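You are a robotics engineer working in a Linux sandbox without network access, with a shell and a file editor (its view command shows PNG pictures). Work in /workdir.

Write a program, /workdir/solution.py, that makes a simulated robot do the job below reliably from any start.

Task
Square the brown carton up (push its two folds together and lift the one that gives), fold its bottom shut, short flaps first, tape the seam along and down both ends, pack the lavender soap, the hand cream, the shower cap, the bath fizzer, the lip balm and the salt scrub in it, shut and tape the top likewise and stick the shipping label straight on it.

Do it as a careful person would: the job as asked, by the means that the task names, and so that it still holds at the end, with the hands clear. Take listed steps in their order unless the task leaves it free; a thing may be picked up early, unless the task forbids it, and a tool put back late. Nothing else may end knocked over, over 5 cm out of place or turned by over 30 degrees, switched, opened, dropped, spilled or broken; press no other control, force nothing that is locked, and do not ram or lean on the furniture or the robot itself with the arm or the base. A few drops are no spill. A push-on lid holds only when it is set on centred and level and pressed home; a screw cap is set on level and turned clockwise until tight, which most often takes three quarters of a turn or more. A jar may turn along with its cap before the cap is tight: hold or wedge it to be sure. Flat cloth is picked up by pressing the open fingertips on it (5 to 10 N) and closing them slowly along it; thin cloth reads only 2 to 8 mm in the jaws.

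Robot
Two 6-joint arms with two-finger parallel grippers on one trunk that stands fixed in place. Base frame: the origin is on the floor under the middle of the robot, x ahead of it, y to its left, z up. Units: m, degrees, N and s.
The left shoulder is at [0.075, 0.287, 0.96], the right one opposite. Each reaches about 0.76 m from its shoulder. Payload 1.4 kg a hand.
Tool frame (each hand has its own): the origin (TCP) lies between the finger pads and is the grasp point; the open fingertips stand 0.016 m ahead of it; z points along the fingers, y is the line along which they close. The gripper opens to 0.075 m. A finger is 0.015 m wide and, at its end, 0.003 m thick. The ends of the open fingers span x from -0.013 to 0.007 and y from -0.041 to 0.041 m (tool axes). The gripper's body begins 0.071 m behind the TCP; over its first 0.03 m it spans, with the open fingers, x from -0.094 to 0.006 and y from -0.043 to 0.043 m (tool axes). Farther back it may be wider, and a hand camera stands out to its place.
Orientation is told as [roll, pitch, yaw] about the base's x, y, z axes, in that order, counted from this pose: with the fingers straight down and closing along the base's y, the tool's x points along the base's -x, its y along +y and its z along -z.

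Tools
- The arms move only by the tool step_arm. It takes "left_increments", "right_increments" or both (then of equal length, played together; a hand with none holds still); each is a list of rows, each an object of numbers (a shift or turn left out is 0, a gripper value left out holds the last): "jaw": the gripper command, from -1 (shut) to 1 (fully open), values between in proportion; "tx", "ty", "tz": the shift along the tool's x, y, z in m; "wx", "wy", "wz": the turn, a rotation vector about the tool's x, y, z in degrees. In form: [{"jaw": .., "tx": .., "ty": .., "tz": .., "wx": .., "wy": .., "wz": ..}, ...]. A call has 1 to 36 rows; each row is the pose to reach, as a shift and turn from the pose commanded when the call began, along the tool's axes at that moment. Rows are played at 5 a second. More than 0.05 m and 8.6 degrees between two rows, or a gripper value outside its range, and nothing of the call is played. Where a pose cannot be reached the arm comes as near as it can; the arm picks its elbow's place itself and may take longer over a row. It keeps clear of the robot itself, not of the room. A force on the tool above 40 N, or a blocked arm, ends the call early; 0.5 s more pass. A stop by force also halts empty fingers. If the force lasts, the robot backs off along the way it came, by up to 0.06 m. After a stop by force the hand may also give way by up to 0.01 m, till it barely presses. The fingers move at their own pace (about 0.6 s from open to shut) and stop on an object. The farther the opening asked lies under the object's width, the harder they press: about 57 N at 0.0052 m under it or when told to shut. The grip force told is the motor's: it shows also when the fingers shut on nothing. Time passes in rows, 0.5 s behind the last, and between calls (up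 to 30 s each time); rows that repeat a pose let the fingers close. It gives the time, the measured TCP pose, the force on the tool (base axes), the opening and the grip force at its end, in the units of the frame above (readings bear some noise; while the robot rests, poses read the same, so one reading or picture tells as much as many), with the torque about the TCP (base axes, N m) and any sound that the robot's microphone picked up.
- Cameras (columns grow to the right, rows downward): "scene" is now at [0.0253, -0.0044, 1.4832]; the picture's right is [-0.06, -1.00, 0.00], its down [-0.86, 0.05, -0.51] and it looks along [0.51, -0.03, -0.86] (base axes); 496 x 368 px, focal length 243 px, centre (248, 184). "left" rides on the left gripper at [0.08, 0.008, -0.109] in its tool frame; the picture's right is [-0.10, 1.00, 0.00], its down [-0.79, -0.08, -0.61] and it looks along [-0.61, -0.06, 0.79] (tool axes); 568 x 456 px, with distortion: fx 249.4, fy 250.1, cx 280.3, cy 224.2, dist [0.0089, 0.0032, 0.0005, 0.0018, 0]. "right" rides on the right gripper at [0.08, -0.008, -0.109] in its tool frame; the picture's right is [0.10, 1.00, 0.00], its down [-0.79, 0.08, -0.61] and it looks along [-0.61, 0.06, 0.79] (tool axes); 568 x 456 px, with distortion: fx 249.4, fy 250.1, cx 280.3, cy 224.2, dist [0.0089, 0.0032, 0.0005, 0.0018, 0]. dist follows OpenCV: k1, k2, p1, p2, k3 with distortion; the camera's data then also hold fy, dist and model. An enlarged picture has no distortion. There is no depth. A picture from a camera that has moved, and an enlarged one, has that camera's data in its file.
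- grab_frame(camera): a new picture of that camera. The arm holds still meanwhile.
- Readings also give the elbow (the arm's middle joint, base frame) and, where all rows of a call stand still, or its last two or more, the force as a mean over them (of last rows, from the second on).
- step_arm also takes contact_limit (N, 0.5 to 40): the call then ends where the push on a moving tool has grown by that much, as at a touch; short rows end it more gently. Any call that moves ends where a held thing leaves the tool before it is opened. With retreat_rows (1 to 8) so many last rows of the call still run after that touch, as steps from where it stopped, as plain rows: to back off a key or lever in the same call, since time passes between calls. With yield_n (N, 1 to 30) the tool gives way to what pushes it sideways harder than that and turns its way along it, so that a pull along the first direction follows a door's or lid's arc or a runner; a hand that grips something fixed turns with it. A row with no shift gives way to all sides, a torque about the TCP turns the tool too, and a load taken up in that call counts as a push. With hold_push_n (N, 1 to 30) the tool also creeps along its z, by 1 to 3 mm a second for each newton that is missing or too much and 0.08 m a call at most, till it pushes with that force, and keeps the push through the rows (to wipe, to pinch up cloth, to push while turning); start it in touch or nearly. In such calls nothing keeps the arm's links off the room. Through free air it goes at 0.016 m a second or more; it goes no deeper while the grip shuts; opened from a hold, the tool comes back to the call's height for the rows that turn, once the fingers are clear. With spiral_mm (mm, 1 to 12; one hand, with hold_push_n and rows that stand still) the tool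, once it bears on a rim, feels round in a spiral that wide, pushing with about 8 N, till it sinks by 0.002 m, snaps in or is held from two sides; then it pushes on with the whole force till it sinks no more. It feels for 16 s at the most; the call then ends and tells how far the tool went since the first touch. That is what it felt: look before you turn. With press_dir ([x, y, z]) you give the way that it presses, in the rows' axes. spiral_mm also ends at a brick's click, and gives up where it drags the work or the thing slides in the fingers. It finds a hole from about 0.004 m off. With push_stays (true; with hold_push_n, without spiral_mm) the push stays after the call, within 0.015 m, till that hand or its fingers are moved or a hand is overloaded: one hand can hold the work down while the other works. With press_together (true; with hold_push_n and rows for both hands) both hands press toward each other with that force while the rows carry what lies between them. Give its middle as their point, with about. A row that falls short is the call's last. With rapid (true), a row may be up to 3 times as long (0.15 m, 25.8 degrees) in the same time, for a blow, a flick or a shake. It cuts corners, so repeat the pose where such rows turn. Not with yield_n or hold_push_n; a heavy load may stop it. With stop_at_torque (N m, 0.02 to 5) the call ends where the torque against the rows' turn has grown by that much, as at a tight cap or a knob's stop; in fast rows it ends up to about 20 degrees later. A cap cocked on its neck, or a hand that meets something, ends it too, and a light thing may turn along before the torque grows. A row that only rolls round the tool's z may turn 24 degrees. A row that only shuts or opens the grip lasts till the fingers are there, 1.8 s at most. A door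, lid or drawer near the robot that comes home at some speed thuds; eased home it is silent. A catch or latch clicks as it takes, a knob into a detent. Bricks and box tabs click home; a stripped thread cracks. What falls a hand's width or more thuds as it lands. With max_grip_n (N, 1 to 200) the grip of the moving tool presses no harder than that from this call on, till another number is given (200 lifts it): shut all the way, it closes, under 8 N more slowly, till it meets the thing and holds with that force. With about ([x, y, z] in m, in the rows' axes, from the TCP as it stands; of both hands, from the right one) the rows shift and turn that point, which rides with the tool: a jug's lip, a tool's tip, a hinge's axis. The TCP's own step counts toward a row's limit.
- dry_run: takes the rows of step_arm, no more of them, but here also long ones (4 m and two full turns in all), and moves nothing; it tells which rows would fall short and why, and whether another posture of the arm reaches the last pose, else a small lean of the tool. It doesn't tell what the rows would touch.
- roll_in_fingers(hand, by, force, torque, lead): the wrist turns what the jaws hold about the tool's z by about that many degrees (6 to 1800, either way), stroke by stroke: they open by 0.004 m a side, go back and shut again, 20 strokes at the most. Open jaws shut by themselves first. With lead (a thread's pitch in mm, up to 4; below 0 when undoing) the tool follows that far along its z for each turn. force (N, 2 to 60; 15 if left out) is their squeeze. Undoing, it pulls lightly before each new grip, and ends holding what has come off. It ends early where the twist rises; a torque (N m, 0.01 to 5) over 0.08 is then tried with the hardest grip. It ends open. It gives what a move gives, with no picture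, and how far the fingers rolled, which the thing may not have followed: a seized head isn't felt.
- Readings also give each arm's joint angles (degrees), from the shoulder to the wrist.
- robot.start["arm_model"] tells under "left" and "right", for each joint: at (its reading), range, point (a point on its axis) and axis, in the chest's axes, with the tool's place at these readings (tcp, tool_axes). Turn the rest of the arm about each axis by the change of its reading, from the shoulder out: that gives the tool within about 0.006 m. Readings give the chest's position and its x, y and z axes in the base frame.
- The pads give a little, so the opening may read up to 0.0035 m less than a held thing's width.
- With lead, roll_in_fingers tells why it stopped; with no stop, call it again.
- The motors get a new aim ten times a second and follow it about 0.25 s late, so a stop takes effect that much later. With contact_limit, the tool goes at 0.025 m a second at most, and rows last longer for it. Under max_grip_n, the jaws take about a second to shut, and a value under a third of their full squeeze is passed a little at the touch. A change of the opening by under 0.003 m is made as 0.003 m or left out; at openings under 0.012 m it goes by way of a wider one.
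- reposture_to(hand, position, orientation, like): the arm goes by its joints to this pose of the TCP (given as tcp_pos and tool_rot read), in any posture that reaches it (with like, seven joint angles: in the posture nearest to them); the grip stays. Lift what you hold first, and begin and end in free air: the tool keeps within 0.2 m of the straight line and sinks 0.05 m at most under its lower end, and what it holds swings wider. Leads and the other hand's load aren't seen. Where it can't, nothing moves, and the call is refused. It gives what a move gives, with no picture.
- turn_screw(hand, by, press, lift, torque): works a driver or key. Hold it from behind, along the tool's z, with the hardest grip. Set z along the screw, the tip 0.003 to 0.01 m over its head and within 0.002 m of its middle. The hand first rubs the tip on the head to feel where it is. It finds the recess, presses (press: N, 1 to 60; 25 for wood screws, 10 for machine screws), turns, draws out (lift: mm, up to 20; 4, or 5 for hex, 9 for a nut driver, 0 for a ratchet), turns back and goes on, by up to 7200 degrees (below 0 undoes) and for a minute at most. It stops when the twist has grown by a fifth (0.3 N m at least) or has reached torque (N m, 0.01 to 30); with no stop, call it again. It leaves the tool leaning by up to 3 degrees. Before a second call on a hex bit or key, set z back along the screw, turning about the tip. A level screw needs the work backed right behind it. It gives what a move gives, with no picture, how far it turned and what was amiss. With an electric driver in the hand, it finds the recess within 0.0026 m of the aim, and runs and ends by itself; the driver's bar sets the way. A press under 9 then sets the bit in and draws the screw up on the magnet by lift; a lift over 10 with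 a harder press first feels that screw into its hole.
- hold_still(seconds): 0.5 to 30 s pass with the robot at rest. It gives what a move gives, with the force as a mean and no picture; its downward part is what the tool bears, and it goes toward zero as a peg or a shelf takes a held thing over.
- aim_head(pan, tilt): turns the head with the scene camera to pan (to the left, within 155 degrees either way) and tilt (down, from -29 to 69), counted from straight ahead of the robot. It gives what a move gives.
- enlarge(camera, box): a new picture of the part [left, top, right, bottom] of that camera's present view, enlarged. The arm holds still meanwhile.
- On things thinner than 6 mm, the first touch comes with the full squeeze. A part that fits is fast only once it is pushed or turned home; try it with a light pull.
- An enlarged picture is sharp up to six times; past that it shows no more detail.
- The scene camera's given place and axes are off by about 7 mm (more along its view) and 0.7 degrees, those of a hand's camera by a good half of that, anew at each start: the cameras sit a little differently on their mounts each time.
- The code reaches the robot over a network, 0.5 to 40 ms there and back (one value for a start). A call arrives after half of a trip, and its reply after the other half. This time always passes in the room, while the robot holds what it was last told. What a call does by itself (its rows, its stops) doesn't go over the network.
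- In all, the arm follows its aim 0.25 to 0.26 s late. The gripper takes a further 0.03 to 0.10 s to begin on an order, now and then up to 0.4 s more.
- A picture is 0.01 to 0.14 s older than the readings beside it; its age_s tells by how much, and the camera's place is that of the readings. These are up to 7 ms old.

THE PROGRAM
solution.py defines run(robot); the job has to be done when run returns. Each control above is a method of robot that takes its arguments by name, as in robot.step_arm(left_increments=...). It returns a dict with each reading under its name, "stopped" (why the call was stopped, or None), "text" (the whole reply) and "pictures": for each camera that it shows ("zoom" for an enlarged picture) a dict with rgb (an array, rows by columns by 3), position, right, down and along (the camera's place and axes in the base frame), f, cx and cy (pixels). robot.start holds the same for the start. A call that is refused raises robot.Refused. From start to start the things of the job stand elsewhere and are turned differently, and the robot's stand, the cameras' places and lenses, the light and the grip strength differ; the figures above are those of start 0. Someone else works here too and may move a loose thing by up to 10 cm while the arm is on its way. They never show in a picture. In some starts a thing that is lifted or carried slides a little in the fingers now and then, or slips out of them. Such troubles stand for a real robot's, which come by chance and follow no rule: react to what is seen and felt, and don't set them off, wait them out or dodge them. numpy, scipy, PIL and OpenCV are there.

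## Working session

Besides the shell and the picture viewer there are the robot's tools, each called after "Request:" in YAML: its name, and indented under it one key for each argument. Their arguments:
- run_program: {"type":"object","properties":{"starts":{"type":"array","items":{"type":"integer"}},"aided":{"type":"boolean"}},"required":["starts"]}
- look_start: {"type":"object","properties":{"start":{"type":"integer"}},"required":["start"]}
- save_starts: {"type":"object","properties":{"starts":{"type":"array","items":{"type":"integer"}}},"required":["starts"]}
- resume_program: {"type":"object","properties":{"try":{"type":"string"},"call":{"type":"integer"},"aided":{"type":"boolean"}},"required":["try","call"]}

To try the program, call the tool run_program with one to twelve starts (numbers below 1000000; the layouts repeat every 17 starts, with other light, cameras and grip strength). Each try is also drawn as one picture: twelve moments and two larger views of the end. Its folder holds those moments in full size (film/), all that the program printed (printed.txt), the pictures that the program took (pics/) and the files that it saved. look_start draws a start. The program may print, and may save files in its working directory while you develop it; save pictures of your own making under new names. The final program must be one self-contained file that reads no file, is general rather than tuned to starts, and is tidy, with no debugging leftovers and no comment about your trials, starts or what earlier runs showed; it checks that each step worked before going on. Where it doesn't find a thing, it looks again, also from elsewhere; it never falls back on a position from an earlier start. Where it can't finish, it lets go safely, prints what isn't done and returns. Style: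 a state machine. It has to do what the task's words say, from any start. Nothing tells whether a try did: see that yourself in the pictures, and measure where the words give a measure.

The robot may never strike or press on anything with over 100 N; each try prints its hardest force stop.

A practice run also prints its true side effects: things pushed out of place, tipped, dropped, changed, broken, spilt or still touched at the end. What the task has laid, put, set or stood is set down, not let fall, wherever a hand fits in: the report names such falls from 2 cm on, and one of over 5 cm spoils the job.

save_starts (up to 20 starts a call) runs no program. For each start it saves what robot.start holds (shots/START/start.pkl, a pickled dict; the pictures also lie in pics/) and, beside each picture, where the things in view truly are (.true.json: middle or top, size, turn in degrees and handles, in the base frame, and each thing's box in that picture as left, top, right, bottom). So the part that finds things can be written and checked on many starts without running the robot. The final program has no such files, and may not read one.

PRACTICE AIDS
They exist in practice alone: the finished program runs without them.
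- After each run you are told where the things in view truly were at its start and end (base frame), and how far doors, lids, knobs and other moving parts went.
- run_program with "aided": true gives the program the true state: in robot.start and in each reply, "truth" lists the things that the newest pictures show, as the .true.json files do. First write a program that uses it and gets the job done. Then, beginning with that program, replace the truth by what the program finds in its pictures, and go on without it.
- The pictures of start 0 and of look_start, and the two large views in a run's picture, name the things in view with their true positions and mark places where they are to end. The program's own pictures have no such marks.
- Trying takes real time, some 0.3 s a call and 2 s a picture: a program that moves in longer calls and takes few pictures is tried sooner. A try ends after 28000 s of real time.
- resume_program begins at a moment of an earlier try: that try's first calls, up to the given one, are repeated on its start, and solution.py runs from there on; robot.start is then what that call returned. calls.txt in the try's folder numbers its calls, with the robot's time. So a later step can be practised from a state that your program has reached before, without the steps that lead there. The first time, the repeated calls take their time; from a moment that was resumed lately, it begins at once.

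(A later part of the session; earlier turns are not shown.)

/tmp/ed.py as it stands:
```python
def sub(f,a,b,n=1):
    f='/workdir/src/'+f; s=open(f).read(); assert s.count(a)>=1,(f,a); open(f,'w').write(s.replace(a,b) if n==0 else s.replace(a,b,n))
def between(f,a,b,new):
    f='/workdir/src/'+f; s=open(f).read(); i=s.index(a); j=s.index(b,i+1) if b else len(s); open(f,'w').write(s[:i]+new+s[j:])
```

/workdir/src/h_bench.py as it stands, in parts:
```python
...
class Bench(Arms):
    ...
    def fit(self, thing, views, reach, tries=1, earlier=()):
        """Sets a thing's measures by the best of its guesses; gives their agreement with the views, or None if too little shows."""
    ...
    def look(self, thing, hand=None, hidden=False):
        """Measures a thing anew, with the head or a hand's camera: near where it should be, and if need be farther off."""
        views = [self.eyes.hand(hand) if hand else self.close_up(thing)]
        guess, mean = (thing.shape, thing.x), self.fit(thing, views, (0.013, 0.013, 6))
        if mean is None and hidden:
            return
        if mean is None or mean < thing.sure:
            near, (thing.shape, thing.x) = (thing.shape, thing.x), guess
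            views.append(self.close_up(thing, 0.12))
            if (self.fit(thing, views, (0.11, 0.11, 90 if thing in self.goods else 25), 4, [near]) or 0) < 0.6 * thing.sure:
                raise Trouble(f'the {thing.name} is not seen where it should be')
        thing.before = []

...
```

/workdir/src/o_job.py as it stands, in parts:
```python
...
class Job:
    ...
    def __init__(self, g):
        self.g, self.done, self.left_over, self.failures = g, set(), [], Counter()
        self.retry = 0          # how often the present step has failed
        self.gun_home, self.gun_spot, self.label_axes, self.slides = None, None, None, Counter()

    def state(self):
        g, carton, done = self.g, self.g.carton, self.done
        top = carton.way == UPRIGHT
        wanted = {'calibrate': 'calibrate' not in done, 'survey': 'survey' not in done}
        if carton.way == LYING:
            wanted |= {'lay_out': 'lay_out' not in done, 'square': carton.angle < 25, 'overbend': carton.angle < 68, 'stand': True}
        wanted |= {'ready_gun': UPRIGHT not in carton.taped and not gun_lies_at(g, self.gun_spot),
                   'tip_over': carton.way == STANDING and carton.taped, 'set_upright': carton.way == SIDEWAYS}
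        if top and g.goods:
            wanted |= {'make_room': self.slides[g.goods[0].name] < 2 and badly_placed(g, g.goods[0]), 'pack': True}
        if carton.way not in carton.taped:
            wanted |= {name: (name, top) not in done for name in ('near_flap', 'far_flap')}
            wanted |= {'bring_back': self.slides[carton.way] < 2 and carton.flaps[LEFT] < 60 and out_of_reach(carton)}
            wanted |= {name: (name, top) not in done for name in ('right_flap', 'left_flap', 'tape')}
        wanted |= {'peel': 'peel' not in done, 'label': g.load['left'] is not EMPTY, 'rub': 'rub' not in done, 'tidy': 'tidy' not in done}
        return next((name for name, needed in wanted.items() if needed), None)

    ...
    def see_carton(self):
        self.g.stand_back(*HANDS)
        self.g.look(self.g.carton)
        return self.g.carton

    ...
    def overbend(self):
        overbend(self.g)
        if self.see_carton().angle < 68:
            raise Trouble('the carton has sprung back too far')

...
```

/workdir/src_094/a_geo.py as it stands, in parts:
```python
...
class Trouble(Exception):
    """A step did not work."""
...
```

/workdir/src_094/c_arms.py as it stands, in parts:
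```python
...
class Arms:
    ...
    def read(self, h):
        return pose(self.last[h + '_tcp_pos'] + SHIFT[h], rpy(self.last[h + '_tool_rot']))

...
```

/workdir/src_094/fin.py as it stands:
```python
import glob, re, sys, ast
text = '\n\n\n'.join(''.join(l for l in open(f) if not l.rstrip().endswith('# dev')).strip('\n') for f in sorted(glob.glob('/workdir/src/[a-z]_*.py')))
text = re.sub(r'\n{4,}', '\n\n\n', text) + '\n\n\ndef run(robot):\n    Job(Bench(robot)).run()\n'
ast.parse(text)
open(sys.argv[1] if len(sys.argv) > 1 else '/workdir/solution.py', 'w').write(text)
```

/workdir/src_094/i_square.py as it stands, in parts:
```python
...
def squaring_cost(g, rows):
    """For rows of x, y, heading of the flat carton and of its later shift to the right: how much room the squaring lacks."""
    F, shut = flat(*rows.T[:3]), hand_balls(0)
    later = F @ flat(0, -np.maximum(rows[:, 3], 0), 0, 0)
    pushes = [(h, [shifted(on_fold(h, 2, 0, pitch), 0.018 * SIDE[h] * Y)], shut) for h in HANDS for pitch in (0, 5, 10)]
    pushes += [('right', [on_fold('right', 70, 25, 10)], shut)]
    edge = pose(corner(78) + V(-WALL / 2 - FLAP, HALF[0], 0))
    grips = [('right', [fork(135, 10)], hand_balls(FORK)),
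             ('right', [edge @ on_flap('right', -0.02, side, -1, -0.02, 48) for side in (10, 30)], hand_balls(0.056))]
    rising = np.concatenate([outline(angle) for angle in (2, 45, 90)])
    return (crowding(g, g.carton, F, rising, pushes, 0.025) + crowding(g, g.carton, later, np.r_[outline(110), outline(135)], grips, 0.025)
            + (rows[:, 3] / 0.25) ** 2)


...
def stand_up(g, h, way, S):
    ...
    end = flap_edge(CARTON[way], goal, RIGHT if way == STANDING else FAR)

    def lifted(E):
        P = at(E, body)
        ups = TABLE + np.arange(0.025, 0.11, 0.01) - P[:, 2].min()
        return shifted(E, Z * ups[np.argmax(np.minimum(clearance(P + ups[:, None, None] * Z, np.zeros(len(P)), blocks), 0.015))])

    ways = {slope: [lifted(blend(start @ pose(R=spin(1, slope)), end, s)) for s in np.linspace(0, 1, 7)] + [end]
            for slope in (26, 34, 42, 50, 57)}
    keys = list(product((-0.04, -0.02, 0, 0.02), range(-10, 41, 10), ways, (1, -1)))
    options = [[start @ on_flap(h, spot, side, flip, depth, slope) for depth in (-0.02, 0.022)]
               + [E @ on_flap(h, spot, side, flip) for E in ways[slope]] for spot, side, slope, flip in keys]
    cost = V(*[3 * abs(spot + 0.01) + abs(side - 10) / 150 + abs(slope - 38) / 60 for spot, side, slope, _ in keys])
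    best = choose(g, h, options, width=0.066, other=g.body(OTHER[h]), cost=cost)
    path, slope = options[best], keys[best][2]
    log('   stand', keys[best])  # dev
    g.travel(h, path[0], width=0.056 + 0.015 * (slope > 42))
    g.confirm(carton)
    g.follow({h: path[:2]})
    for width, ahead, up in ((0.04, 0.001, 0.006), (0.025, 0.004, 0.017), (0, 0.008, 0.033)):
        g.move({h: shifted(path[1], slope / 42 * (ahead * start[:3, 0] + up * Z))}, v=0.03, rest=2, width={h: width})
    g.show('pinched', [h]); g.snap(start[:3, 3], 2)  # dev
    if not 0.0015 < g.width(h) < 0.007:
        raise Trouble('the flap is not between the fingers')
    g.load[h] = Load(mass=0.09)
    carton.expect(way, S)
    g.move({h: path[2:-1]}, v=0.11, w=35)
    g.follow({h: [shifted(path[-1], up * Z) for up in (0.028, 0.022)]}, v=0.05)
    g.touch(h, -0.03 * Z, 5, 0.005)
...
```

```bash
cd /workdir; cat src/dev_rig.py; cat src/x3.py src/x8.py; cat src/f_fit.py
```

```text
import pickle, os, time, sys, glob
np.set_printoptions(precision=4, suppress=True, linewidth=170)
def log(*a):
    with open('log.txt', 'a') as f: print(*a, file=f)
def each(run, name):
    with open(f'/workdir/runs/{run}/{name}.pkl', 'rb') as f:
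        while True:
            try: yield pickle.load(f)
            except EOFError: return
def cam_pose(pic): return pose(pic['position'], np.column_stack([pic['right'], pic['down'], pic['along']]))
def mm(p): return (np.asarray(p) * 1000).round().astype(int)
def true_carton(T, way):
    T = {t['name'][13:]: t for t in T if t['name'].startswith('brown carton')}
    def now(n, d=0): return T[n]['now'] if n in T else d
    th = now('left wall', now('right wall', 180 - now('back wall', 90))); c = T.get('')
    if way == SIDEWAYS: return None
    order = {STANDING: 'left front right back', UPRIGHT: 'right front left back', LYING: 'left back right front'}[way].split()
    ends = ('top', 'bottom') if way == UPRIGHT else ('bottom', 'top')
    fl = [now(f'{n} {e} flap', np.nan) for e in ends for n in order]
    if way == LYING: return V(*c['centre'][:2], c['yaw'] + 90, th, *fl) if c else None
    if way == UPRIGHT and 'inside' in T: return V(*T['inside']['top'][:2], wrap(T['inside']['yaw'] - 30, 180) + 30, 90, *fl)
    if not c: return None
    R = turn(Z, c['yaw'] + 180 * (way == STANDING)); return V(*(V(*c['centre'][:2]) + (R @ V(-0.075 * cos(th), -0.075 * sin(th) - 0.00175, 0))[:2]), wrap(c['yaw'] + 180 * (way == STANDING)), th, *fl)
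def truths(T):
    out = {}
    if 'red tape gun' in T: t = T['red tape gun']; out['tape gun'] = spot_of(flat(*t['centre'][:2], t['yaw']) @ pose(V(0.1393, -0.05, 0) + ROLL))
    if 'shipping label' in T: t = T['shipping label']; out['label feeder'] = V(*t['centre'][:2], t['yaw'] + 90)
    if 'gift tray' in T: t = T['gift tray']; out['tray'] = V(*t['centre'][:2], t['yaw'])
    if 'carton leaflet' in T: t = T['carton leaflet']; out['leaflet'] = spot_of(flat(*t['centre'][:2], t['yaw'] + 90) @ pose([-.0965, 0, 0]))
    for good in GOODS:
        if good[0] in T: t = T[good[0]]; out[good[0]] = V(*t['centre'][:2], t['yaw'])
    return out
def brief(x): return ' '.join(f'{v:.0f}' for v in (*x[:2] * 1000, *x[2:8]))
class Dev(Bench):
    strict, snaps, stop_at = True, True, ()
    def __init__(self, robot):
        self.n = 0; self.fresh = []; super().__init__(robot)
    def call(self, name, **kw):
        r = super().call(name, **kw); self.n += 1
        if 'truth' in r and r['pictures']: self.fresh = r['truth']
        if name == 'step_arm':
            extra = [l for l in r['text'].split('\n') if not l.startswith(('t:', 'stops so far', 'left_', 'right_', 'chest', 'head', 'left joints', 'right joints'))]
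            if extra: log('   call', self.n, '|', ' / '.join(extra).replace("the force on the tool changed by as much as was asked; the commanded pose now lies on the row's line, as far along as the tool got", 'CONTACT')[:300])
        return r
    def everything(self): return [self.carton, self.gun, self.feeder, self.tray, self.leaflet]
    def enter(self, job, state):
        log(f'== {state} call {self.n} t {self.last.get("t", 0):.0f} cpu {time.process_time():.0f}')
        d = {k: getattr(self, k) for k in ('bias', 'push', 'drag', 'sent', 'aim', 'n', 'edge', 'heap')}
        d.update(stamp=stamp(self.last), state=state, SHIFT=SHIFT, ZERO=ZERO, mount=self.eyes.mount, whole={k: v for k, v in self.eyes.whole.__dict__.items() if k not in ('nearest', 'tints')}, way=self.carton.way, taped=self.carton.taped,
                 x={t.name: t.x for t in self.everything() + self.goods}, things=[t.name for t in self.things], lie={t.name: (t.shapes + [t.shape]).index(t.shape) for t in self.everything() + self.goods}, job={k: v for k, v in job.__dict__.items() if k != 'g'})
        with open('states.pkl', 'ab') as f: pickle.dump(d, f)
        if state in self.stop_at: raise SystemExit
    def restore(self, job, d):
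        self.__dict__.update({k: d[k] for k in ('bias', 'push', 'drag', 'sent', 'aim', 'n', 'edge')}); SHIFT.update(d['SHIFT']); ZERO.update(d['ZERO'])
        self.eyes.mount = d['mount']; self.eyes.whole = View.__new__(View); self.eyes.whole.__dict__.update(d['whole']); self.carton.shape = CARTON[d['way']]; self.carton.taped = d.get('taped', set())
        self.goods = [t for t in self.goods if t.name in d['x']]
        for t in self.everything() + self.goods:
            t.x = np.r_[d['x'][t.name], np.zeros(len(t.x))][:len(t.x)]; t.lost = t.name not in d['things']
            if 'lie' in d: t.shape = (t.shapes + [BARE_FEEDER])[d['lie'][t.name]]
        self.things = [t for t in self.everything() + self.goods if t.name in d['things']]; job.__dict__.update(d['job']); job.failures = Counter(job.failures); job.slides = Counter(job.slides if isinstance(job.slides, dict) else {}); self.heap = d.get('heap', .036)
        if 'lie' not in d:
            self.edge = np.r_[self.edge, -.4]
            self.gun.x = spot_of(flat(*self.gun.x) @ pose(ROLL)); job.failures = dict.fromkeys(job.STEPS, 0)
            job.gun_spot = self.gun.x if job.gun_home is not None else None
            job.gun_home = self.gun.x if job.gun_home is None else spot_of(job.gun_home @ pose(ROLL))
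    def report(self, thing, fits, views):
        ev, mean, count, shape, x = max(fits, key=lambda f: f[0])
        true = true_carton(self.fresh, CARTON.index(shape)) if thing is self.carton else truths({t['name']: t for t in self.fresh}).get(thing.name)
        log(f'      [{self.n}] see {thing.name}: {brief(x)} r{mean:.2f} n{count}', *[f'({f[0]:.0f})' for f in fits if len(fits) > 1], '' if true is None else '| true ' + brief(true))
        with open('fits.pkl', 'ab') as f: pickle.dump((self.n, thing.name, CARTON.index(shape) if thing is self.carton else None, thing.x, x, true, [(v.T, v.f, v.c, v.arms, cv2.imencode('.png', v.rgb)[1]) for v in views]), f)
    def show(self, tag='', hands=HANDS, F=None):
        out = []
        for h in hands:
            T = self.tcp(h); R = np.eye(3) if F is None else F[:3, :3].T; p = at(T, self.load[h].point); p = p if F is None else at(inv(F), p)
            out.append(f"{h[0]} {mm(p)} e{mm(-R @ self.error(h))} {gap(T, self.aim[h])[1]:.0f}d F{(R @ self.force(h)).round().astype(int)} w{self.width(h) * 1000:.0f}")
        log(f'[{self.n}] {tag}', ' | '.join(out))
    def snap(self, p, times=2.5):
        if not self.snaps: return
        u, v = self.eyes.whole.pixel(p); H, W = self.eyes.whole.rgb.shape[:2]; a, b = W / times / 2, H / times / 2
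        u = np.clip(u, a, W - a); v = np.clip(v, b, H - b)
        self.call('enlarge', camera='scene', box=[int(u - a), int(v - b), int(u + a), int(v + b)])
        true = true_carton(self.fresh, self.carton.way); log(f'      [{self.n}] snap', '' if true is None else brief(true))
def check(h, Ts, blocks=(), width=0.0, other=None, tag=''):
    Q, room = ik(h, np.array(Ts))
    log('   check', tag, h, 'room', room.round(), 'apart', mm(clearance(*balls(h, Q, hand_balls(width)), [], other)) if other is not None else '')
def resumed(robot):
    """The saved state that fits robot.start, if this is a resumed try."""
    if robot.start['t'] < 1: return None
    found = [(np.abs(d['stamp'] - stamp(robot.start)).max(), k, run, d) for k, (run, n) in enumerate(RESUME) for d in each(run, 'states') if d['n'] == n]
    off, _, run, d = min(found)
    log('resumed', run, d['n'], off, stamp(robot.start))
    return d
def stamp(r): return np.r_[r['left_tcp_pos'], r['right_tcp_pos']]
def run(robot):
    d = resumed(robot)
    if d: Eyes.__init__ = lambda self, g: setattr(self, 'g', g)
    g = Dev(robot); job = Job(g)
    if d: g.restore(job, d)
    try: trial(g, job)
    except SystemExit: pass
def trial(g, job):
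    g.strict = False; job.TRIES = 3
    job.run()
def trial(g, job):
    g.strict = False; job.TRIES = 4; g.stop_at = ('pack',)
    job.run()
# ---------------------------------------------- fitting shapes to pictures

class Solid:
    """A box or an upright cylinder between two corners: points on its edges, the edges' directions, and its faces."""

    def __init__(self, lo, hi, cylinder=False, step=0.009, frame=np.eye(4)):
        middle, half, self.box = (V(*lo) + V(*hi)) / 2, (V(*hi) - V(*lo)) / 2, (frame, lo, hi)
        if cylinder:
            a = np.linspace(0, 360, int(6.3 * half[0] / step) + 6, endpoint=False)
            out = np.c_[cos(a), sin(a), 0 * a]
            P, D = np.r_[out + Z, out - Z], np.tile(np.cross(Z, out), (2, 1))
            N = np.r_[out, [Z, -Z]]
        else:
            counts = np.rint(2 * half / step).astype(int)
            rows = [(np.roll([(2 * i + 1) / n - 1, a, b], k), np.eye(3)[k])
                    for k, n in enumerate(counts) for i in range(n) for a in (-1, 1) for b in (-1, 1)]
            (P, D), N = np.array(rows).transpose(1, 0, 2), np.r_[np.eye(3), -np.eye(3)]
        self.points, self.along, self.normals = at(frame, middle + P * half), D @ frame[:3, :3].T, N @ frame[:3, :3].T
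        self.offsets = self.normals @ at(frame, middle) + np.linalg.norm(N * half, axis=1) - 0.0006

    def above(self, z):
        """Leaves out the edges up to a height."""
        self.points, self.along = (a[self.points[:, 2] > z] for a in (self.points, self.along))
        return self

    def hides(self, eye, P):
        """Which points lie in or behind it."""
        gap_to_face, rate = self.offsets - self.normals @ eye, (P - eye) @ self.normals.T + 1e-12
        enter = np.where(rate < 0, gap_to_face / rate, 0).max(1)
        return enter < np.minimum(np.where(rate > 0, gap_to_face / rate, 1).min(1), 1)


class Plate(Solid):
    """A level sheet with a convex outline, given anticlockwise."""

    def __init__(self, outline, low, high):
        A = np.c_[outline, np.full(len(outline), low)]
        B = np.roll(A, -1, 0)
        runs = [np.linspace(a, b, 2 + int(np.linalg.norm(b - a) / 0.005))[1:-1] for a, b in zip(A, B)]
        along, self.box = np.array([unit(d) for d in B - A]), (np.eye(4), A.min(0), (*A.max(0)[:2], high))
        self.points, self.along = np.concatenate(runs), np.repeat(along, [len(run) for run in runs], 0)
        self.normals = np.r_[np.cross(along, Z), [Z, -Z]]
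        self.offsets = np.r_[(self.normals[:-2] * A).sum(1), high, -low] - 0.0006


SHELF = Solid((-0.08, -0.425, 0.85), (0.157, 0.425, 0.895))     # the plate that the arms stand on


class Shape:
    """A thing made of solids. Its measures begin with x, y and heading; frames(x) places the solids for rows x of them,
    unless they stand together in the frame that lies at base from there.

    Its size is about its radius; the paint, if it has a telling one, is a hue and the least saturation."""

    def __init__(self, solids, size, paint=None, frames=None, base=np.eye(4)):
        self.solids, self.size, self.paint = solids, size, paint
        self.frames = frames or (lambda x: np.repeat((flat(*x.T[:3], TABLE + x[:, 3:].sum(1)) @ base)[:, None], len(solids), 1))
        self.count = sum(len(s.points) for s in solids)

    def points(self, x, keep=None):
        parts = np.split(np.ones(self.count, bool) if keep is None else keep, np.cumsum([len(s.points) for s in self.solids])[:-1])
        frames = self.frames(x).transpose(1, 0, 3, 2)
        return (np.concatenate([s.points[k] @ F[:, :3, :3] + F[:, 3:, :3] for s, k, F in zip(self.solids, parts, frames)], 1),
                np.concatenate([s.along[k] @ F[:, :3, :3] for s, k, F in zip(self.solids, parts, frames)], 1))

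    def middle(self, x):
        return self.points(x[None])[0][0].mean(0)

    def blocks(self, x):
        return [block(F @ s.box[0], *s.box[1:]) for s, F in zip(self.solids, self.frames(x[None])[0])]

    def hides(self, x, eye, P):
        return np.any([s.hides(at(inv(F), eye), at(inv(F), P)) for s, F in zip(self.solids, self.frames(x[None])[0])], 0)

    def visible(self, view, x, others=()):
        """The points that show past the arms and the other things; with None for these, all that face the camera."""
        P = self.points(x[None])[0][0]
        keep = ~np.any([shape.hides(y, view.eye, P) for shape, y in [(self, x), *(others or ())]], 0)
        if others is not None:
            keep[keep] = view.shows(P[keep]) & ~SHELF.hides(view.eye, P[keep])
        return keep

    def agreement(self, view, rows, keep, blur):
        P, along = self.points(rows, keep)
        edges = view.match(P, along, blur).mean(1)
        if self.paint is None:
            return edges
        return 0.75 * edges + 0.5 * np.minimum(view.tinted(P + 0.15 * (P.mean(1, keepdims=True) - P), self.paint, blur).mean(1), 0.5)

    def scores(self, views, rows, x, blur, others=(), most=400):
        """For rows of measures near x: the sum of the agreement of the points that show; and how many these are."""
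        total, count = np.zeros(len(rows)), 0
        for view in views:
            keep = self.visible(view, x, others)
            shown = keep.sum()
            if shown:
                keep[np.random.default_rng(0).permutation(np.flatnonzero(keep))[most:]] = False
                total += shown * np.concatenate([self.agreement(view, rows[k:k + 500], keep, blur) for k in range(0, len(rows), 500)])
            count += shown
        return total, count

    def rate(self, views, x, others=()):
        """How much speaks for the measures x, their mean agreement with the pictures, and the number of points that show."""
        total, count = self.scores(views, x[None], x, 0.0012, others, self.count)
        return total[0] - 0.15 * count, total[0] / max(count, 1), count

    def refine(self, views, x, spread, others=(), blur=0.006):
        """Draws measures round x again and again, each time closer about the best ones."""
        rng, centre, width = np.random.default_rng(0), x, spread
        for blur in np.geomspace(blur, 0.001, 9):
            rows = x + width * rng.normal(size=(60 + 25 * np.count_nonzero(spread), len(x)))
            total = self.scores(views, rows, x, blur, others, 300)[0]
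            total -= 0.15 * (((rows - centre) / (spread + 1e-9)) ** 2).sum(1)
            best = rows[np.argsort(-total)[:len(rows) // 12]]
            x, width = best.mean(0), 0.7 * best.std(0) + 0.35 * width
        return x

    def search(self, views, x, reach, spread=(), others=(), tries=4):
        """The best fit within the reach (x, y, heading) of x; the spread is that of its further measures."""
        step = 0.012 * min(1, self.size / 0.06) * V(1, 1, 70 / self.size)
        xs, ys, turns = (np.arange(-int(r / s), int(r / s) + 1) * s for r, s in zip(reach, step))
        moves, middle = np.stack(np.meshgrid(xs, ys, 0), -1).reshape(-1, 3), self.middle(x)
        if self.paint and len(moves) > 200:
            moves = moves[np.argsort(-sum(view.tinted(middle + moves, self.paint, self.size / 2) for view in views))[:200]]
        groups, wide = [], max(reach[:2]) > 0.05
        for group in np.array_split(turns, 1 + int(reach[2] / 15)):
            rows = x + np.pad((moves[:, None] + group[:, None] * Z).reshape(-1, 3), ((0, 0), (0, len(x) - 3)))
            total, count = self.scores(views, rows, np.r_[x[:2], x[2] + group.mean(), x[3:]], step[0] / 2, None if wide else others, 130)
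            groups.append((rows, total / max(count, 1)))
        (rows, total), found = map(np.concatenate, zip(*groups)), []
        spread = np.r_[0.6 * step * (V(*reach) > 0), spread, np.zeros(len(x))][:len(x)]
        for _ in range(min(tries, len(rows))):
            best = rows[total.argmax()]
            total[np.all(np.abs(rows - best)[:, :3] < 1.6 * step, 1)] = -np.inf
            found.append(self.refine(views, best, spread, others, step[0] / 2))
        return max(found, key=lambda y: self.rate(views, y, others)[0])
```

```bash
cd /workdir; cp -r src src_095; cp src_094/i_square.py src/i_square.py; cp dev/ed.py /tmp/ed.py; cd src; cat > /tmp/e.py <<'EOF'
exec(open('/tmp/ed.py').read())
sub('i_square.py', "for slope in (26, 34, 42, 50, 57)}", "for slope in (26, 34, 41, 47, 53)}")
sub('i_square.py', "abs(slope - 38) / 60 for", "((slope - 34) / 28) ** 2 for")
sub('i_square.py', "-1, -0.02, 48) for side", "-1, -0.02, 46) for side")
sub('i_square.py', "slope / 42 * (ahead * start[:3, 0] + up * Z))", "(slope / 42) ** 2 * ahead * start[:3, 0] + slope / 42 * up * Z)")
sub('h_bench.py', """            if (self.fit(thing, views, (0.11, 0.11, 90 if thing in self.goods else 25), 4, [near]) or 0) < 0.6 * thing.sure:
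                raise Trouble(f'the {thing.name} is not seen where it should be')
""", """            wide = self.fit(thing, views, (0.11, 0.11, 90 if thing in self.goods else 25), 4, [near]) or 0
            if wide < 0.6 * thing.sure:
                raise Trouble(f'the {thing.name} is not seen where it should be')
            if hidden and wide < mean + 0.05:
                thing.shape, thing.x = near
""")
sub('o_job.py', "'overbend': carton.angle < 68,", "'overbend': carton.angle < self.squareness,")
sub('o_job.py', """        overbend(self.g)
        if self.see_carton().angle < 68:""", """        self.squareness -= 3
        overbend(self.g)
        if self.see_carton().angle < self.squareness:""")
sub('o_job.py', """        self.gun_home, self.gun_spot,""", """        self.squareness = 71    # the least angle between the walls with which the carton is stood up; each bending lowers it
        self.gun_home, self.gun_spot,""")
EOF
python3 /tmp/e.py; grep -n "squareness" o_job.py; awk 'length>140' [a-z]_*.py | head; cat all.sh; (time bash all.sh) 2>&1 | tail -30
```

```text
32:        self.squareness = 71    # the least angle between the walls with which the carton is stood up; each bending lowers it
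40:            wanted |= {'lay_out': 'lay_out' not in done, 'square': carton.angle < 25, 'overbend': carton.angle < self.squareness, 'stand': True}
122:        self.squareness -= 3
124:        if self.see_carton().angle < self.squareness:
    log('   choose', sys._getframe(1).f_code.co_name, h, i, 'room %.0f clear %.0f apart %.0f' % tuple(v[i] * k for v, k in zip(g.spared, (1, 1000, 1000))))  # dev
    log('   adjust', len(xy), 'median', np.median(miss).round(2), np.bincount(camera[miss < 1]), 'rest', (differ(P, model(x)).reshape(-1, 6).std(0) * 1000).round(1), mm(np.abs(loose[:, 3:]).max(1)))  # dev
        log('   calib head', mm(x[:3]), np.degrees(x[3:6]).round(2), *[f'{h} {mm(SHIFT[h])} {ZERO[h].round(2)} {mm(x[12 + 15 * k:15 + 15 * k])} {mm(x[18 + 15 * k:21 + 15 * k])}' for k, h in enumerate(HANDS)])  # dev
    with open('slips.pkl', 'ab') as f: pickle.dump((g.n, T, x, (view.T, view.f, view.c, view.arms, cv2.imencode('.png', view.rgb)[1])), f)  # dev
    log('   hand over', giver, mm(F[:3, 3]), F[:3, 0].round(2), F[:3, 2].round(2), 'room', ik(giver, F @ held)[1].round(), ik(taker, F @ G)[1].round(), 'apart', mm(apart[best]), free[best].round(2))  # dev
    log('   clasp', h, brief(spot_of(goal)), tilt, merit.max().round(2), *[round(v[merit.argmax()] * k) for v, k in zip(g.spared, (1, 1000))]) if steps > 3 else 0  # dev
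    log('   label', brief(np.r_[x[:3], 1000 * x[3]]), 'near', brief(spot_of(F)), V(*shape.rate([view], x)[1:]).round(2), np.percentile(inside / outside, 35).round(2), truths({t['name']: t for t in g.fresh}).get('label feeder'))  # dev
            wanted |= {'lay_out': 'lay_out' not in done, 'square': carton.angle < 25, 'overbend': carton.angle < self.squareness, 'stand': True}
            log('trouble', step.__name__, repr(trouble), '' if isinstance(trouble, Trouble) else __import__('traceback').format_exc())  # dev
#!/bin/bash
cd /workdir/src; export OMP_NUM_THREADS=1 OPENBLAS_NUM_THREADS=1
(timeout 570 python3 fake.py ${1:-0,1,2,3,4,5,6,7} $3 > /tmp/a.txt 2>&1 &  timeout 570 python3 fake.py ${2:-8,9,10,11,12,13,14,15,16} $3 > /tmp/b.txt 2>&1; wait); cat /tmp/a.txt /tmp/b.txt | grep -v -E 'job is done|^Trouble' | sed -e 's/«[^»]*»//g' -e 's/ robot [0-9]*s cpu [0-9]*s//' | cut -c1-200
0 s: folding the first short flap
0 s: folding the second short flap
0 s: folding the first long flap
0 s: folding the second long flap
0 s: taping the seam
0 s: tipping the carton over
0 s: setting it upright
0 s: packing
0 s: packing
0 s: packing
0 s: packing
0 s: packing
0 s: packing
0 s: folding the first short flap
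0 s: folding the second short flap
0 s: folding the first long flap
0 s: folding the second long flap
0 s: taping the seam
0 s: peeling the label off its feeder
0 s: laying the label on
0 s: rubbing the label down
0 s: putting the tape gun back
--- 16 high 1.08 | square 424 130 -0 | overbend 424 85 -0 | far_flap 429 12 34 | pack^ 399 -44 31 | far_flap^ 429 12 34
    near_flap: l apart 10@crease_short , r apart 10@crease_short 
    right_flap: l apart 15@leave 
    tape: l apart 9@tape 

real	4m26.006s
user	7m57.139s
sys	0m13.315s
```

```bash
cd /workdir/src; cat /tmp/a.txt /tmp/b.txt | grep -v -E '^[0-9]+ s: ' | sed -e 's/«[^»]*»//g' | grep -E "^---|Trouble|Not done|stand|upright" | cut -c1-170 | head -70; sed -i 's/grep -v -E .job is done|^Trouble./grep -v -E "job is done|^Trouble|^[0-9]+ s: "/' all.sh
cat > /tmp/e.py <<'EOF'
exec(open('/tmp/ed.py').read())
sub('o_job.py', """'square': carton.angle < 25, 'overbend': carton.angle < self.squareness, 'stand': True}""", """'square': carton.angle < 25,
                       'overbend': carton.angle < self.squareness, 'stand': True}""")
EOF
python3 /tmp/e.py; cd ..; python3 src/fin.py; python3 dev/lint.py solution.py; wc solution.py
```

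```text
--- 0 robot 836s cpu 27s high 1.08 | square 417 179 0 | overbend 417 104 0 | far_flap 429 12 34 | pack^ 399 -44 31 | far_flap^ 429 12 34
--- 1 robot 830s cpu 28s high 1.08 | square 436 124 -10 | overbend 428 80 -10 | far_flap 401 19 32 | pack^ 371 -12 30 | far_flap^ 407 15 33
--- 2 robot 854s cpu 29s high 1.08 | square 412 229 0 | overbend 412 109 0 | far_flap 381 54 33 | pack^ 332 21 30 | far_flap^ 403 66 34
--- 3 robot 856s cpu 30s high 1.22 | square 375 196 19 | overbend 408 96 19 | far_flap 375 77 33 | pack^ 313 43 18 | far_flap^ 406 84 37
--- 4 robot 834s cpu 29s high 1.08 | square 355 79 14 | overbend 383 -37 14 | far_flap 390 20 32 | pack^ 364 -6 30 | far_flap^ 408 -5 31
--- 5 robot 827s cpu 29s high 1.08 | square 428 132 -2 | overbend 427 87 -2 | far_flap 429 11 34 | pack^ 395 -22 22 | far_flap^ 429 11 34
--- 6 robot 830s cpu 29s high 1.08 | square 423 96 -2 | overbend 423 96 -2 | far_flap 427 7 34 | pack^ 398 -42 32 | far_flap^ 427 7 34
--- 7 robot 834s cpu 32s high 1.08 | square 419 175 1 | overbend 421 100 1 | far_flap 429 11 34 | pack^ 399 -25 36 | far_flap^ 429 11 34
--- 8 robot 833s cpu 27s high 1.08 | square 402 104 10 | overbend 407 75 10 | far_flap 390 20 32 | pack^ 364 -6 30 | far_flap^ 407 15 33
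--- 9 robot 830s cpu 28s high 1.08 | square 381 151 14 | overbend 418 5 14 | far_flap 390 20 32 | pack^ 337 18 27 | far_flap^ 407 15 33
--- 10 robot 830s cpu 28s high 1.08 | square 378 137 14 | overbend 389 93 14 | far_flap 390 20 32 | pack^ 363 -6 31 | far_flap^ 407 15 33
--- 11 robot 827s cpu 27s high 1.08 | square 378 108 19 | overbend 397 52 19 | far_flap 390 20 32 | pack^ 364 -6 30 | far_flap^ 407 15 33
--- 12 robot 836s cpu 30s high 1.09 | square 397 199 5 | overbend 405 110 5 | far_flap 396 60 33 | pack^ 356 13 12 | far_flap^ 407 70 36
--- 13 robot 846s cpu 31s high 1.08 | square 396 199 5 | overbend 405 109 5 | far_flap 386 51 33 | pack^ 323 29 24 | far_flap^ 407 52 35
--- 14 robot 831s cpu 32s high 1.08 | square 397 230 5 | overbend 408 111 5 | far_flap 403 35 33 | pack^ 372 9 32 | far_flap^ 407 38 34
--- 15 robot 866s cpu 32s high 1.08 | square 351 205 13 | overbend 380 73 13 | far_flap 422 57 37 | pack^ 313 42 17 | far_flap^ 422 57 37
--- 16 robot 828s cpu 30s high 1.08 | square 424 130 -0 | overbend 424 85 -0 | far_flap 429 12 34 | pack^ 399 -44 31 | far_flap^ 429 12 34
unused globals {'run', 'PANELS'}
unused attrs set() methods {'stand', 'left_flap', 'tip_over', 'tidy', 'near_flap', 'make_room', 'square', 'right_flap', 'pack', 'far_flap', 'overbend', 'lay_out', 'rub', 'tape', 'ready_gun', 'peel', 'set_upright', 'bring_back', 'label'} class {'z', 'y'}
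unknown on g/self set()
longest 140 lines 2718
  2718  18772 136808 solution.py
```

```bash
cd /workdir; grep -n "PANELS" src/*.py solution.py | cut -c1-200
```

```text
src/g_shapes.py:26:PANELS = [Solid((0, -w, -h / 2), (CARD, w, h / 2), step=0.011) for w, h in [(HALF[1], SHORT_WALL), (HALF[0], WALL)] * 2]
src/g_shapes.py:27:PANELS += [Solid((-CARD / 2, -w, 0), (CARD / 2, w, FLAP), step=0.011).above(0.001) for w in [HALF[1] - 0.004, HALF[0] - 0.0005] * 4]
src/g_shapes.py:28:CARTON = [Shape(PANELS, 0.22 if way == LYING else 0.15, frames=lambda x, way=way: carton_frames(way, x)) for way in range(4)]
solution.py:1043:PANELS = [Solid((0, -w, -h / 2), (CARD, w, h / 2), step=0.011) for w, h in [(HALF[1], SHORT_WALL), (HALF[0], WALL)] * 2]
solution.py:1044:PANELS += [Solid((-CARD / 2, -w, 0), (CARD / 2, w, FLAP), step=0.011).above(0.001) for w in [HALF[1] - 0.004, HALF[0] - 0.0005] * 4]
solution.py:1045:CARTON = [Shape(PANELS, 0.22 if way == LYING else 0.15, frames=lambda x, way=way: carton_frames(way, x)) for way in range(4)]
```

Request:
run_program:
  starts: [83,64,56,53]

```text
start 83: the program ran to its end; ended at 1875 s after 1210 calls; force stops 1, the hardest at 58 N; side effects: none; picture: runs/096_start83/film.png
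truly, at the start (base frame, m): lavender soap middle [0.244, -0.321, 0.758], turned 18.0 degrees; brown carton inside top [0.245, 0.23, 0.818], turned -90.0 degrees; hand cream middle [0.236, -0.235, 0.759], turned 12.0 degrees; shower cap middle [0.195, -0.158, 0.757], turned 18.0 degrees; bath fizzer middle [0.306, -0.128, 0.762], turned 12.0 degrees; lip balm middle [0.336, -0.208, 0.754], turned 15.0 degrees; salt scrub middle [0.344, -0.291, 0.762], turned 15.0 degrees; shipping label middle [0.489, 0.355, 0.815], turned -90.0 degrees; brown carton left top flap middle [0.375, 0.265, 0.748], turned to 0.0 degrees (shut 90.0, open 0.0); brown carton left wall middle [0.29, 0.265, 0.748], turned to 2.0 degrees (shut 90.0, open 0.0); brown carton front top flap middle [0.379, 0.23, 0.742], turned to 0.0 degrees (shut 90.0, open 0.0); gift tray middle [0.27, -0.226, 0.745], turned 15.0 degrees; brown carton left bottom flap middle [0.205, 0.265, 0.748], turned to 0.0 degrees (shut 90.0, open 0.0); brown carton right wall middle [0.29, 0.045, 0.744], turned to 2.0 degrees (shut 90.0, open 0.0); label feeder middle [0.515, 0.355, 0.777], turned -90.0 degrees; brown carton front bottom flap middle [0.201, 0.23, 0.742], turned to 0.0 degrees (shut 90.0, open 0.0)
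truly, at the end (base frame, m): brown carton middle [0.371, 0.116, 0.792], turned 43.0 degrees; shipping label middle [0.359, 0.601, 0.768], turned 88.0 degrees; red tape gun middle [0.316, 0.544, 0.769], turned -49.0 degrees
truly, parts that move: brown carton left top flap turns from 90 (shut) to 0 (open) degrees: 0 at the start, -5.1 to 136.3 on the way, 90 at the end; brown carton left wall turns from 90 (shut) to 0 (open) degrees: 2 at the start, 2 to 135 on the way, 89 at the end; brown carton front top flap turns from 90 (shut) to 0 (open) degrees: 0 at the start, -1.4 to 90.3 on the way, 90.3 at the end; brown carton left bottom flap turns from 90 (shut) to 0 (open) degrees: 0 at the start, -0.9 to 123.5 on the way, 89.7 at the end; brown carton right wall turns from 90 (shut) to 0 (open) degrees: 2 at the start, 2 to 95 on the way, 89 at the end; brown carton front bottom flap turns from 90 (shut) to 0 (open) degrees: 0 at the start, -1.3 to 90.3 on the way, 90 at the end; brown carton right top flap turns from 90 (shut) to 0 (open) degrees: -0 at the start, -18.8 to 132.5 on the way, 90 at the end; brown carton back wall turns from 90 (shut) to 0 (open) degrees: 178 at the start, 45 to 178 on the way, 91 at the end
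1 s: measuring the cameras and arms
61 s: finding the things
61 s: making room round the carton
Trouble: the carton has moved
106 s: making room round the carton
Trouble: the carton has moved
136 s: making room round the carton
170 s: making room round the carton
194 s: making room round the carton
218 s: making room round the carton
240 s: making room round the carton
240 s: squaring the carton up
277 s: bending its walls square
304 s: standing it on end
328 s: laying the tape gun ready
346 s: folding the first short flap
396 s: folding the second short flap
437 s: folding the first long flap
484 s: folding the second long flap
513 s: taping the seam
645 s: tipping the carton over
745 s: setting it upright
769 s: packing
802 s: packing
822 s: packing
854 s: packing
877 s: packing
909 s: packing
943 s: packing
979 s: packing
1018 s: folding the first short flap
1061 s: folding the second short flap
1102 s: folding the first long flap
1148 s: folding the second long flap
1175 s: taping the seam
1300 s: peeling the label off its feeder
Trouble: stopped in row 1 (left hand): the force on the tool passed its limit at 58 N (the readings are from after the stop); the commanded pose is now the measured one
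Trouble: the label feeder is not to be found
Trouble: the label feeder is not to be found
1392 s: peeling the label off its feeder
Trouble: the label feeder is not seen where it should be
Trouble: the label feeder is not to be found
Trouble: the label feeder is not to be found
1484 s: peeling the label off its feeder
Trouble: the label feeder is not seen where it should be
Trouble: the label feeder is not to be found
Trouble: the label feeder is not to be found
1577 s: peeling the label off its feeder
Trouble: the label feeder is not seen where it should be
Trouble: the label feeder is not to be found
Trouble: the label feeder is not to be found
1668 s: peeling the label off its feeder
Trouble: the label feeder is not seen where it should be
Trouble: the label feeder is not to be found
Trouble: the label feeder is not to be found
1767 s: peeling the label off its feeder
Trouble: the label feeder is not seen where it should be
Trouble: the label feeder is not to be found
Trouble: the label feeder is not to be found
Not done: peeling the label off its feeder, and all that comes after it.

start 64: the program ran to its end; ended at 1219 s after 876 calls; force stops 0; side effects: none; picture: runs/096_start64/film.png
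truly, at the start (base frame, m): lavender soap middle [0.334, -0.327, 0.758], turned 3.0 degrees; brown carton inside top [0.386, 0.16, 0.818], turned -85.0 degrees; hand cream middle [0.348, -0.242, 0.759], turned -3.0 degrees; shower cap middle [0.327, -0.157, 0.757], turned 3.0 degrees; bath fizzer middle [0.442, -0.156, 0.762], turned -3.0 degrees; lip balm middle [0.451, -0.241, 0.754], turned 0.0 degrees; salt scrub middle [0.438, -0.323, 0.762], turned 0.0 degrees; shipping label middle [0.588, 0.37, 0.815], turned -93.0 degrees; brown carton left bottom flap middle [0.343, 0.192, 0.748], turned to 0.0 degrees (shut 90.0, open 0.0); brown carton front bottom flap middle [0.342, 0.157, 0.742], turned to 0.0 degrees (shut 90.0, open 0.0); brown carton left wall middle [0.428, 0.199, 0.748], turned to 2.0 degrees (shut 90.0, open 0.0); brown carton back bottom flap middle [0.354, 0.007, 0.751], turned to 0.0 degrees (shut 90.0, open 0.0); brown carton back wall middle [0.443, 0.014, 0.751], turned to 178.0 degrees (shut 90.0, open 0.0); brown carton left top flap middle [0.512, 0.206, 0.748], turned to 0.0 degrees (shut 90.0, open 0.0); brown carton front top flap middle [0.519, 0.171, 0.742], turned to 0.0 degrees (shut 90.0, open 0.0); gift tray middle [0.383, -0.242, 0.745], turned 0.0 degrees
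truly, at the end (base frame, m): brown carton middle [0.369, 0.123, 0.792], turned 37.0 degrees; shipping label middle [0.401, 0.09, 0.845], turned -53.0 degrees; red tape gun middle [0.43, 0.54, 0.769], turned -4.0 degrees
truly, parts that move: brown carton left bottom flap turns from 90 (shut) to 0 (open) degrees: 0 at the start, -0.6 to 128.2 on the way, 89.7 at the end; brown carton front bottom flap turns from 90 (shut) to 0 (open) degrees: 0 at the start, -2.3 to 90.3 on the way, 90 at the end; brown carton left wall turns from 90 (shut) to 0 (open) degrees: 2 at the start, 2 to 135 on the way, 89.2 at the end; brown carton back bottom flap turns from 90 (shut) to 0 (open) degrees: 0 at the start, -14.7 to 90.3 on the way, 90 at the end; brown carton back wall turns from 90 (shut) to 0 (open) degrees: 178 at the start, 45 to 178 on the way, 90.8 at the end; brown carton left top flap turns from 90 (shut) to 0 (open) degrees: 0 at the start, -4.5 to 136.3 on the way, 90 at the end; brown carton front top flap turns from 90 (shut) to 0 (open) degrees: 0 at the start, -1.8 to 90.3 on the way, 90.2 at the end; brown carton back top flap turns from 90 (shut) to 0 (open) degrees: 0 at the start, -1.5 to 90.3 on the way, 90.3 at the end
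1 s: measuring the cameras and arms
63 s: finding the things
63 s: making room round the carton
115 s: making room round the carton
115 s: squaring the carton up
151 s: bending its walls square
178 s: standing it on end
203 s: laying the tape gun ready
222 s: folding the first short flap
272 s: folding the second short flap
321 s: folding the first long flap
370 s: folding the second long flap
402 s: taping the seam
541 s: tipping the carton over
610 s: setting it upright
635 s: packing
670 s: packing
703 s: packing
735 s: packing
768 s: packing
801 s: packing
836 s: folding the first short flap
882 s: folding the second short flap
920 s: folding the first long flap
964 s: folding the second long flap
994 s: taping the seam
1118 s: peeling the label off its feeder
1137 s: laying the label on
1152 s: rubbing the label down
1194 s: putting the tape gun back
The job is done.

start 56: the program ran to its end; ended at 1228 s after 894 calls; force stops 0; side effects: none; picture: runs/096_start56/film.png
truly, at the start (base frame, m): lavender soap middle [0.514, -0.363, 0.758], turned 75.0 degrees; brown carton inside top [0.406, 0.161, 0.818], turned -98.0 degrees; hand cream middle [0.438, -0.322, 0.759], turned 69.0 degrees; shower cap middle [0.351, -0.314, 0.757], turned 75.0 degrees; bath fizzer middle [0.387, -0.205, 0.762], turned 69.0 degrees; lip balm middle [0.47, -0.224, 0.754], turned 72.0 degrees; salt scrub middle [0.544, -0.262, 0.762], turned 72.0 degrees; shipping label middle [0.637, 0.308, 0.815], turned -78.0 degrees; brown carton right bottom flap middle [0.339, -0.016, 0.744], turned to -0.0 degrees (shut 90.0, open 0.0); brown carton back bottom flap middle [0.34, 0.019, 0.751], turned to 0.0 degrees (shut 90.0, open 0.0); brown carton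 right wall middle [0.423, -0.029, 0.744], turned to 2.0 degrees (shut 90.0, open 0.0); brown carton back wall middle [0.428, 0.006, 0.751], turned to 178.0 degrees (shut 90.0, open 0.0); brown carton front bottom flap middle [0.362, 0.167, 0.742], turned to 0.0 degrees (shut 90.0, open 0.0); gift tray middle [0.449, -0.289, 0.745], turned 72.0 degrees; brown carton left bottom flap middle [0.371, 0.202, 0.748], turned to 0.0 degrees (shut 90.0, open 0.0); brown carton back top flap middle [0.516, -0.006, 0.751], turned to 0.0 degrees (shut 90.0, open 0.0)
truly, at the end (base frame, m): brown carton middle [0.383, 0.074, 0.792], turned 33.0 degrees; shipping label middle [0.411, 0.039, 0.845], turned -57.0 degrees
truly, parts that move: brown carton right bottom flap turns from 90 (shut) to 0 (open) degrees: -0 at the start, -0 to 129.6 on the way, 89.7 at the end; brown carton back bottom flap turns from 90 (shut) to 0 (open) degrees: 0 at the start, -32.9 to 90.3 on the way, 90 at the end; brown carton right wall turns from 90 (shut) to 0 (open) degrees: 2 at the start, 2 to 92.5 on the way, 88.8 at the end; brown carton back wall turns from 90 (shut) to 0 (open) degrees: 178 at the start, 45 to 178 on the way, 91.2 at the end; brown carton front bottom flap turns from 90 (shut) to 0 (open) degrees: 0 at the start, -3 to 90.3 on the way, 90 at the end; brown carton left bottom flap turns from 90 (shut) to 0 (open) degrees: 0 at the start, 0 to 127.9 on the way, 89.7 at the end; brown carton back top flap turns from 90 (shut) to 0 (open) degrees: 0 at the start, -1.3 to 90.3 on the way, 90.3 at the end; brown carton right top flap turns from 90 (shut) to 0 (open) degrees: -0 at the start, -29.2 to 133.2 on the way, 90 at the end
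1 s: measuring the cameras and arms
62 s: finding the things
62 s: making room round the carton
113 s: making room round the carton
131 s: making room round the carton
131 s: squaring the carton up
167 s: bending its walls square
193 s: standing it on end
218 s: laying the tape gun ready
237 s: folding the first short flap
285 s: folding the second short flap
324 s: folding the first long flap
371 s: folding the second long flap
400 s: taping the seam
535 s: tipping the carton over
630 s: setting it upright
655 s: packing
690 s: packing
724 s: packing
759 s: packing
789 s: packing
823 s: packing
864 s: folding the first short flap
907 s: folding the second short flap
946 s: folding the first long flap
990 s: folding the second long flap
1017 s: taping the seam
1135 s: peeling the label off its feeder
1149 s: laying the label on
1161 s: rubbing the label down
1202 s: putting the tape gun back
The job is done.

start 53: the program ran to its end; ended at 1284 s after 928 calls; force stops 0; side effects: none; picture: runs/096_start53/film.png
truly, at the start (base frame, m): lavender soap middle [0.496, -0.318, 0.758], turned 63.0 degrees; brown carton inside top [0.405, 0.276, 0.818], turned -112.0 degrees; hand cream middle [0.43, -0.262, 0.759], turned 57.0 degrees; shower cap middle [0.347, -0.237, 0.757], turned 63.0 degrees; bath fizzer middle [0.405, -0.138, 0.762], turned 57.0 degrees; lip balm middle [0.482, -0.173, 0.754], turned 60.0 degrees; salt scrub middle [0.546, -0.226, 0.762], turned 60.0 degrees; shipping label middle [0.593, 0.422, 0.815], turned -98.0 degrees; brown carton back bottom flap middle [0.308, 0.154, 0.751], turned to 0.0 degrees (shut 90.0, open 0.0); brown carton front bottom flap middle [0.364, 0.293, 0.742], turned to 0.0 degrees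 (shut 90.0, open 0.0); brown carton left bottom flap middle [0.381, 0.324, 0.748], turned to 0.0 degrees (shut 90.0, open 0.0); brown carton back wall middle [0.391, 0.121, 0.751], turned to 178.0 degrees (shut 90.0, open 0.0); brown carton left wall middle [0.46, 0.292, 0.748], turned to 2.0 degrees (shut 90.0, open 0.0); brown carton right wall middle [0.377, 0.088, 0.744], turned to 2.0 degrees (shut 90.0, open 0.0); brown carton back top flap middle [0.473, 0.087, 0.751], turned to 0.0 degrees (shut 90.0, open 0.0); brown carton front top flap middle [0.529, 0.226, 0.742], turned to 0.0 degrees (shut 90.0, open 0.0)
truly, at the end (base frame, m): brown carton middle [0.362, 0.125, 0.792], turned 34.0 degrees; shipping label middle [0.384, 0.093, 0.845], turned -56.0 degrees; red tape gun middle [0.381, 0.583, 0.769], turned 4.0 degrees
truly, parts that move: brown carton back bottom flap turns from 90 (shut) to 0 (open) degrees: 0 at the start, -14.9 to 90.3 on the way, 90 at the end; brown carton front bottom flap turns from 90 (shut) to 0 (open) degrees: 0 at the start, -1.8 to 90.3 on the way, 90 at the end; brown carton left bottom flap turns from 90 (shut) to 0 (open) degrees: 0 at the start, -0.3 to 132.6 on the way, 89.7 at the end; brown carton back wall turns from 90 (shut) to 0 (open) degrees: 178 at the start, 45 to 178 on the way, 90.9 at the end; brown carton left wall turns from 90 (shut) to 0 (open) degrees: 2 at the start, 2 to 135 on the way, 89.1 at the end; brown carton right wall turns from 90 (shut) to 0 (open) degrees: 2 at the start, 2 to 135 on the way, 89.1 at the end; brown carton back top flap turns from 90 (shut) to 0 (open) degrees: 0 at the start, -1.4 to 90.3 on the way, 90.3 at the end; brown carton front top flap turns from 90 (shut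) to 0 (open) degrees: 0 at the start, -1.5 to 90.3 on the way, 90.2 at the end
1 s: measuring the cameras and arms
59 s: finding the things
59 s: making room round the carton
111 s: making room round the carton
111 s: squaring the carton up
148 s: bending its walls square
174 s: standing it on end
199 s: laying the tape gun ready
218 s: folding the first short flap
271 s: folding the second short flap
312 s: folding the first long flap
359 s: folding the second long flap
388 s: taping the seam
560 s: tipping the carton over
677 s: setting it upright
701 s: packing
736 s: packing
767 s: packing
800 s: packing
833 s: packing
866 s: packing
908 s: folding the first short flap
950 s: folding the second short flap
988 s: folding the first long flap
1033 s: folding the second long flap
1061 s: taping the seam
1189 s: peeling the label off its feeder
1206 s: laying the label on
1218 s: rubbing the label down
1259 s: putting the tape gun back
The job is done.
```

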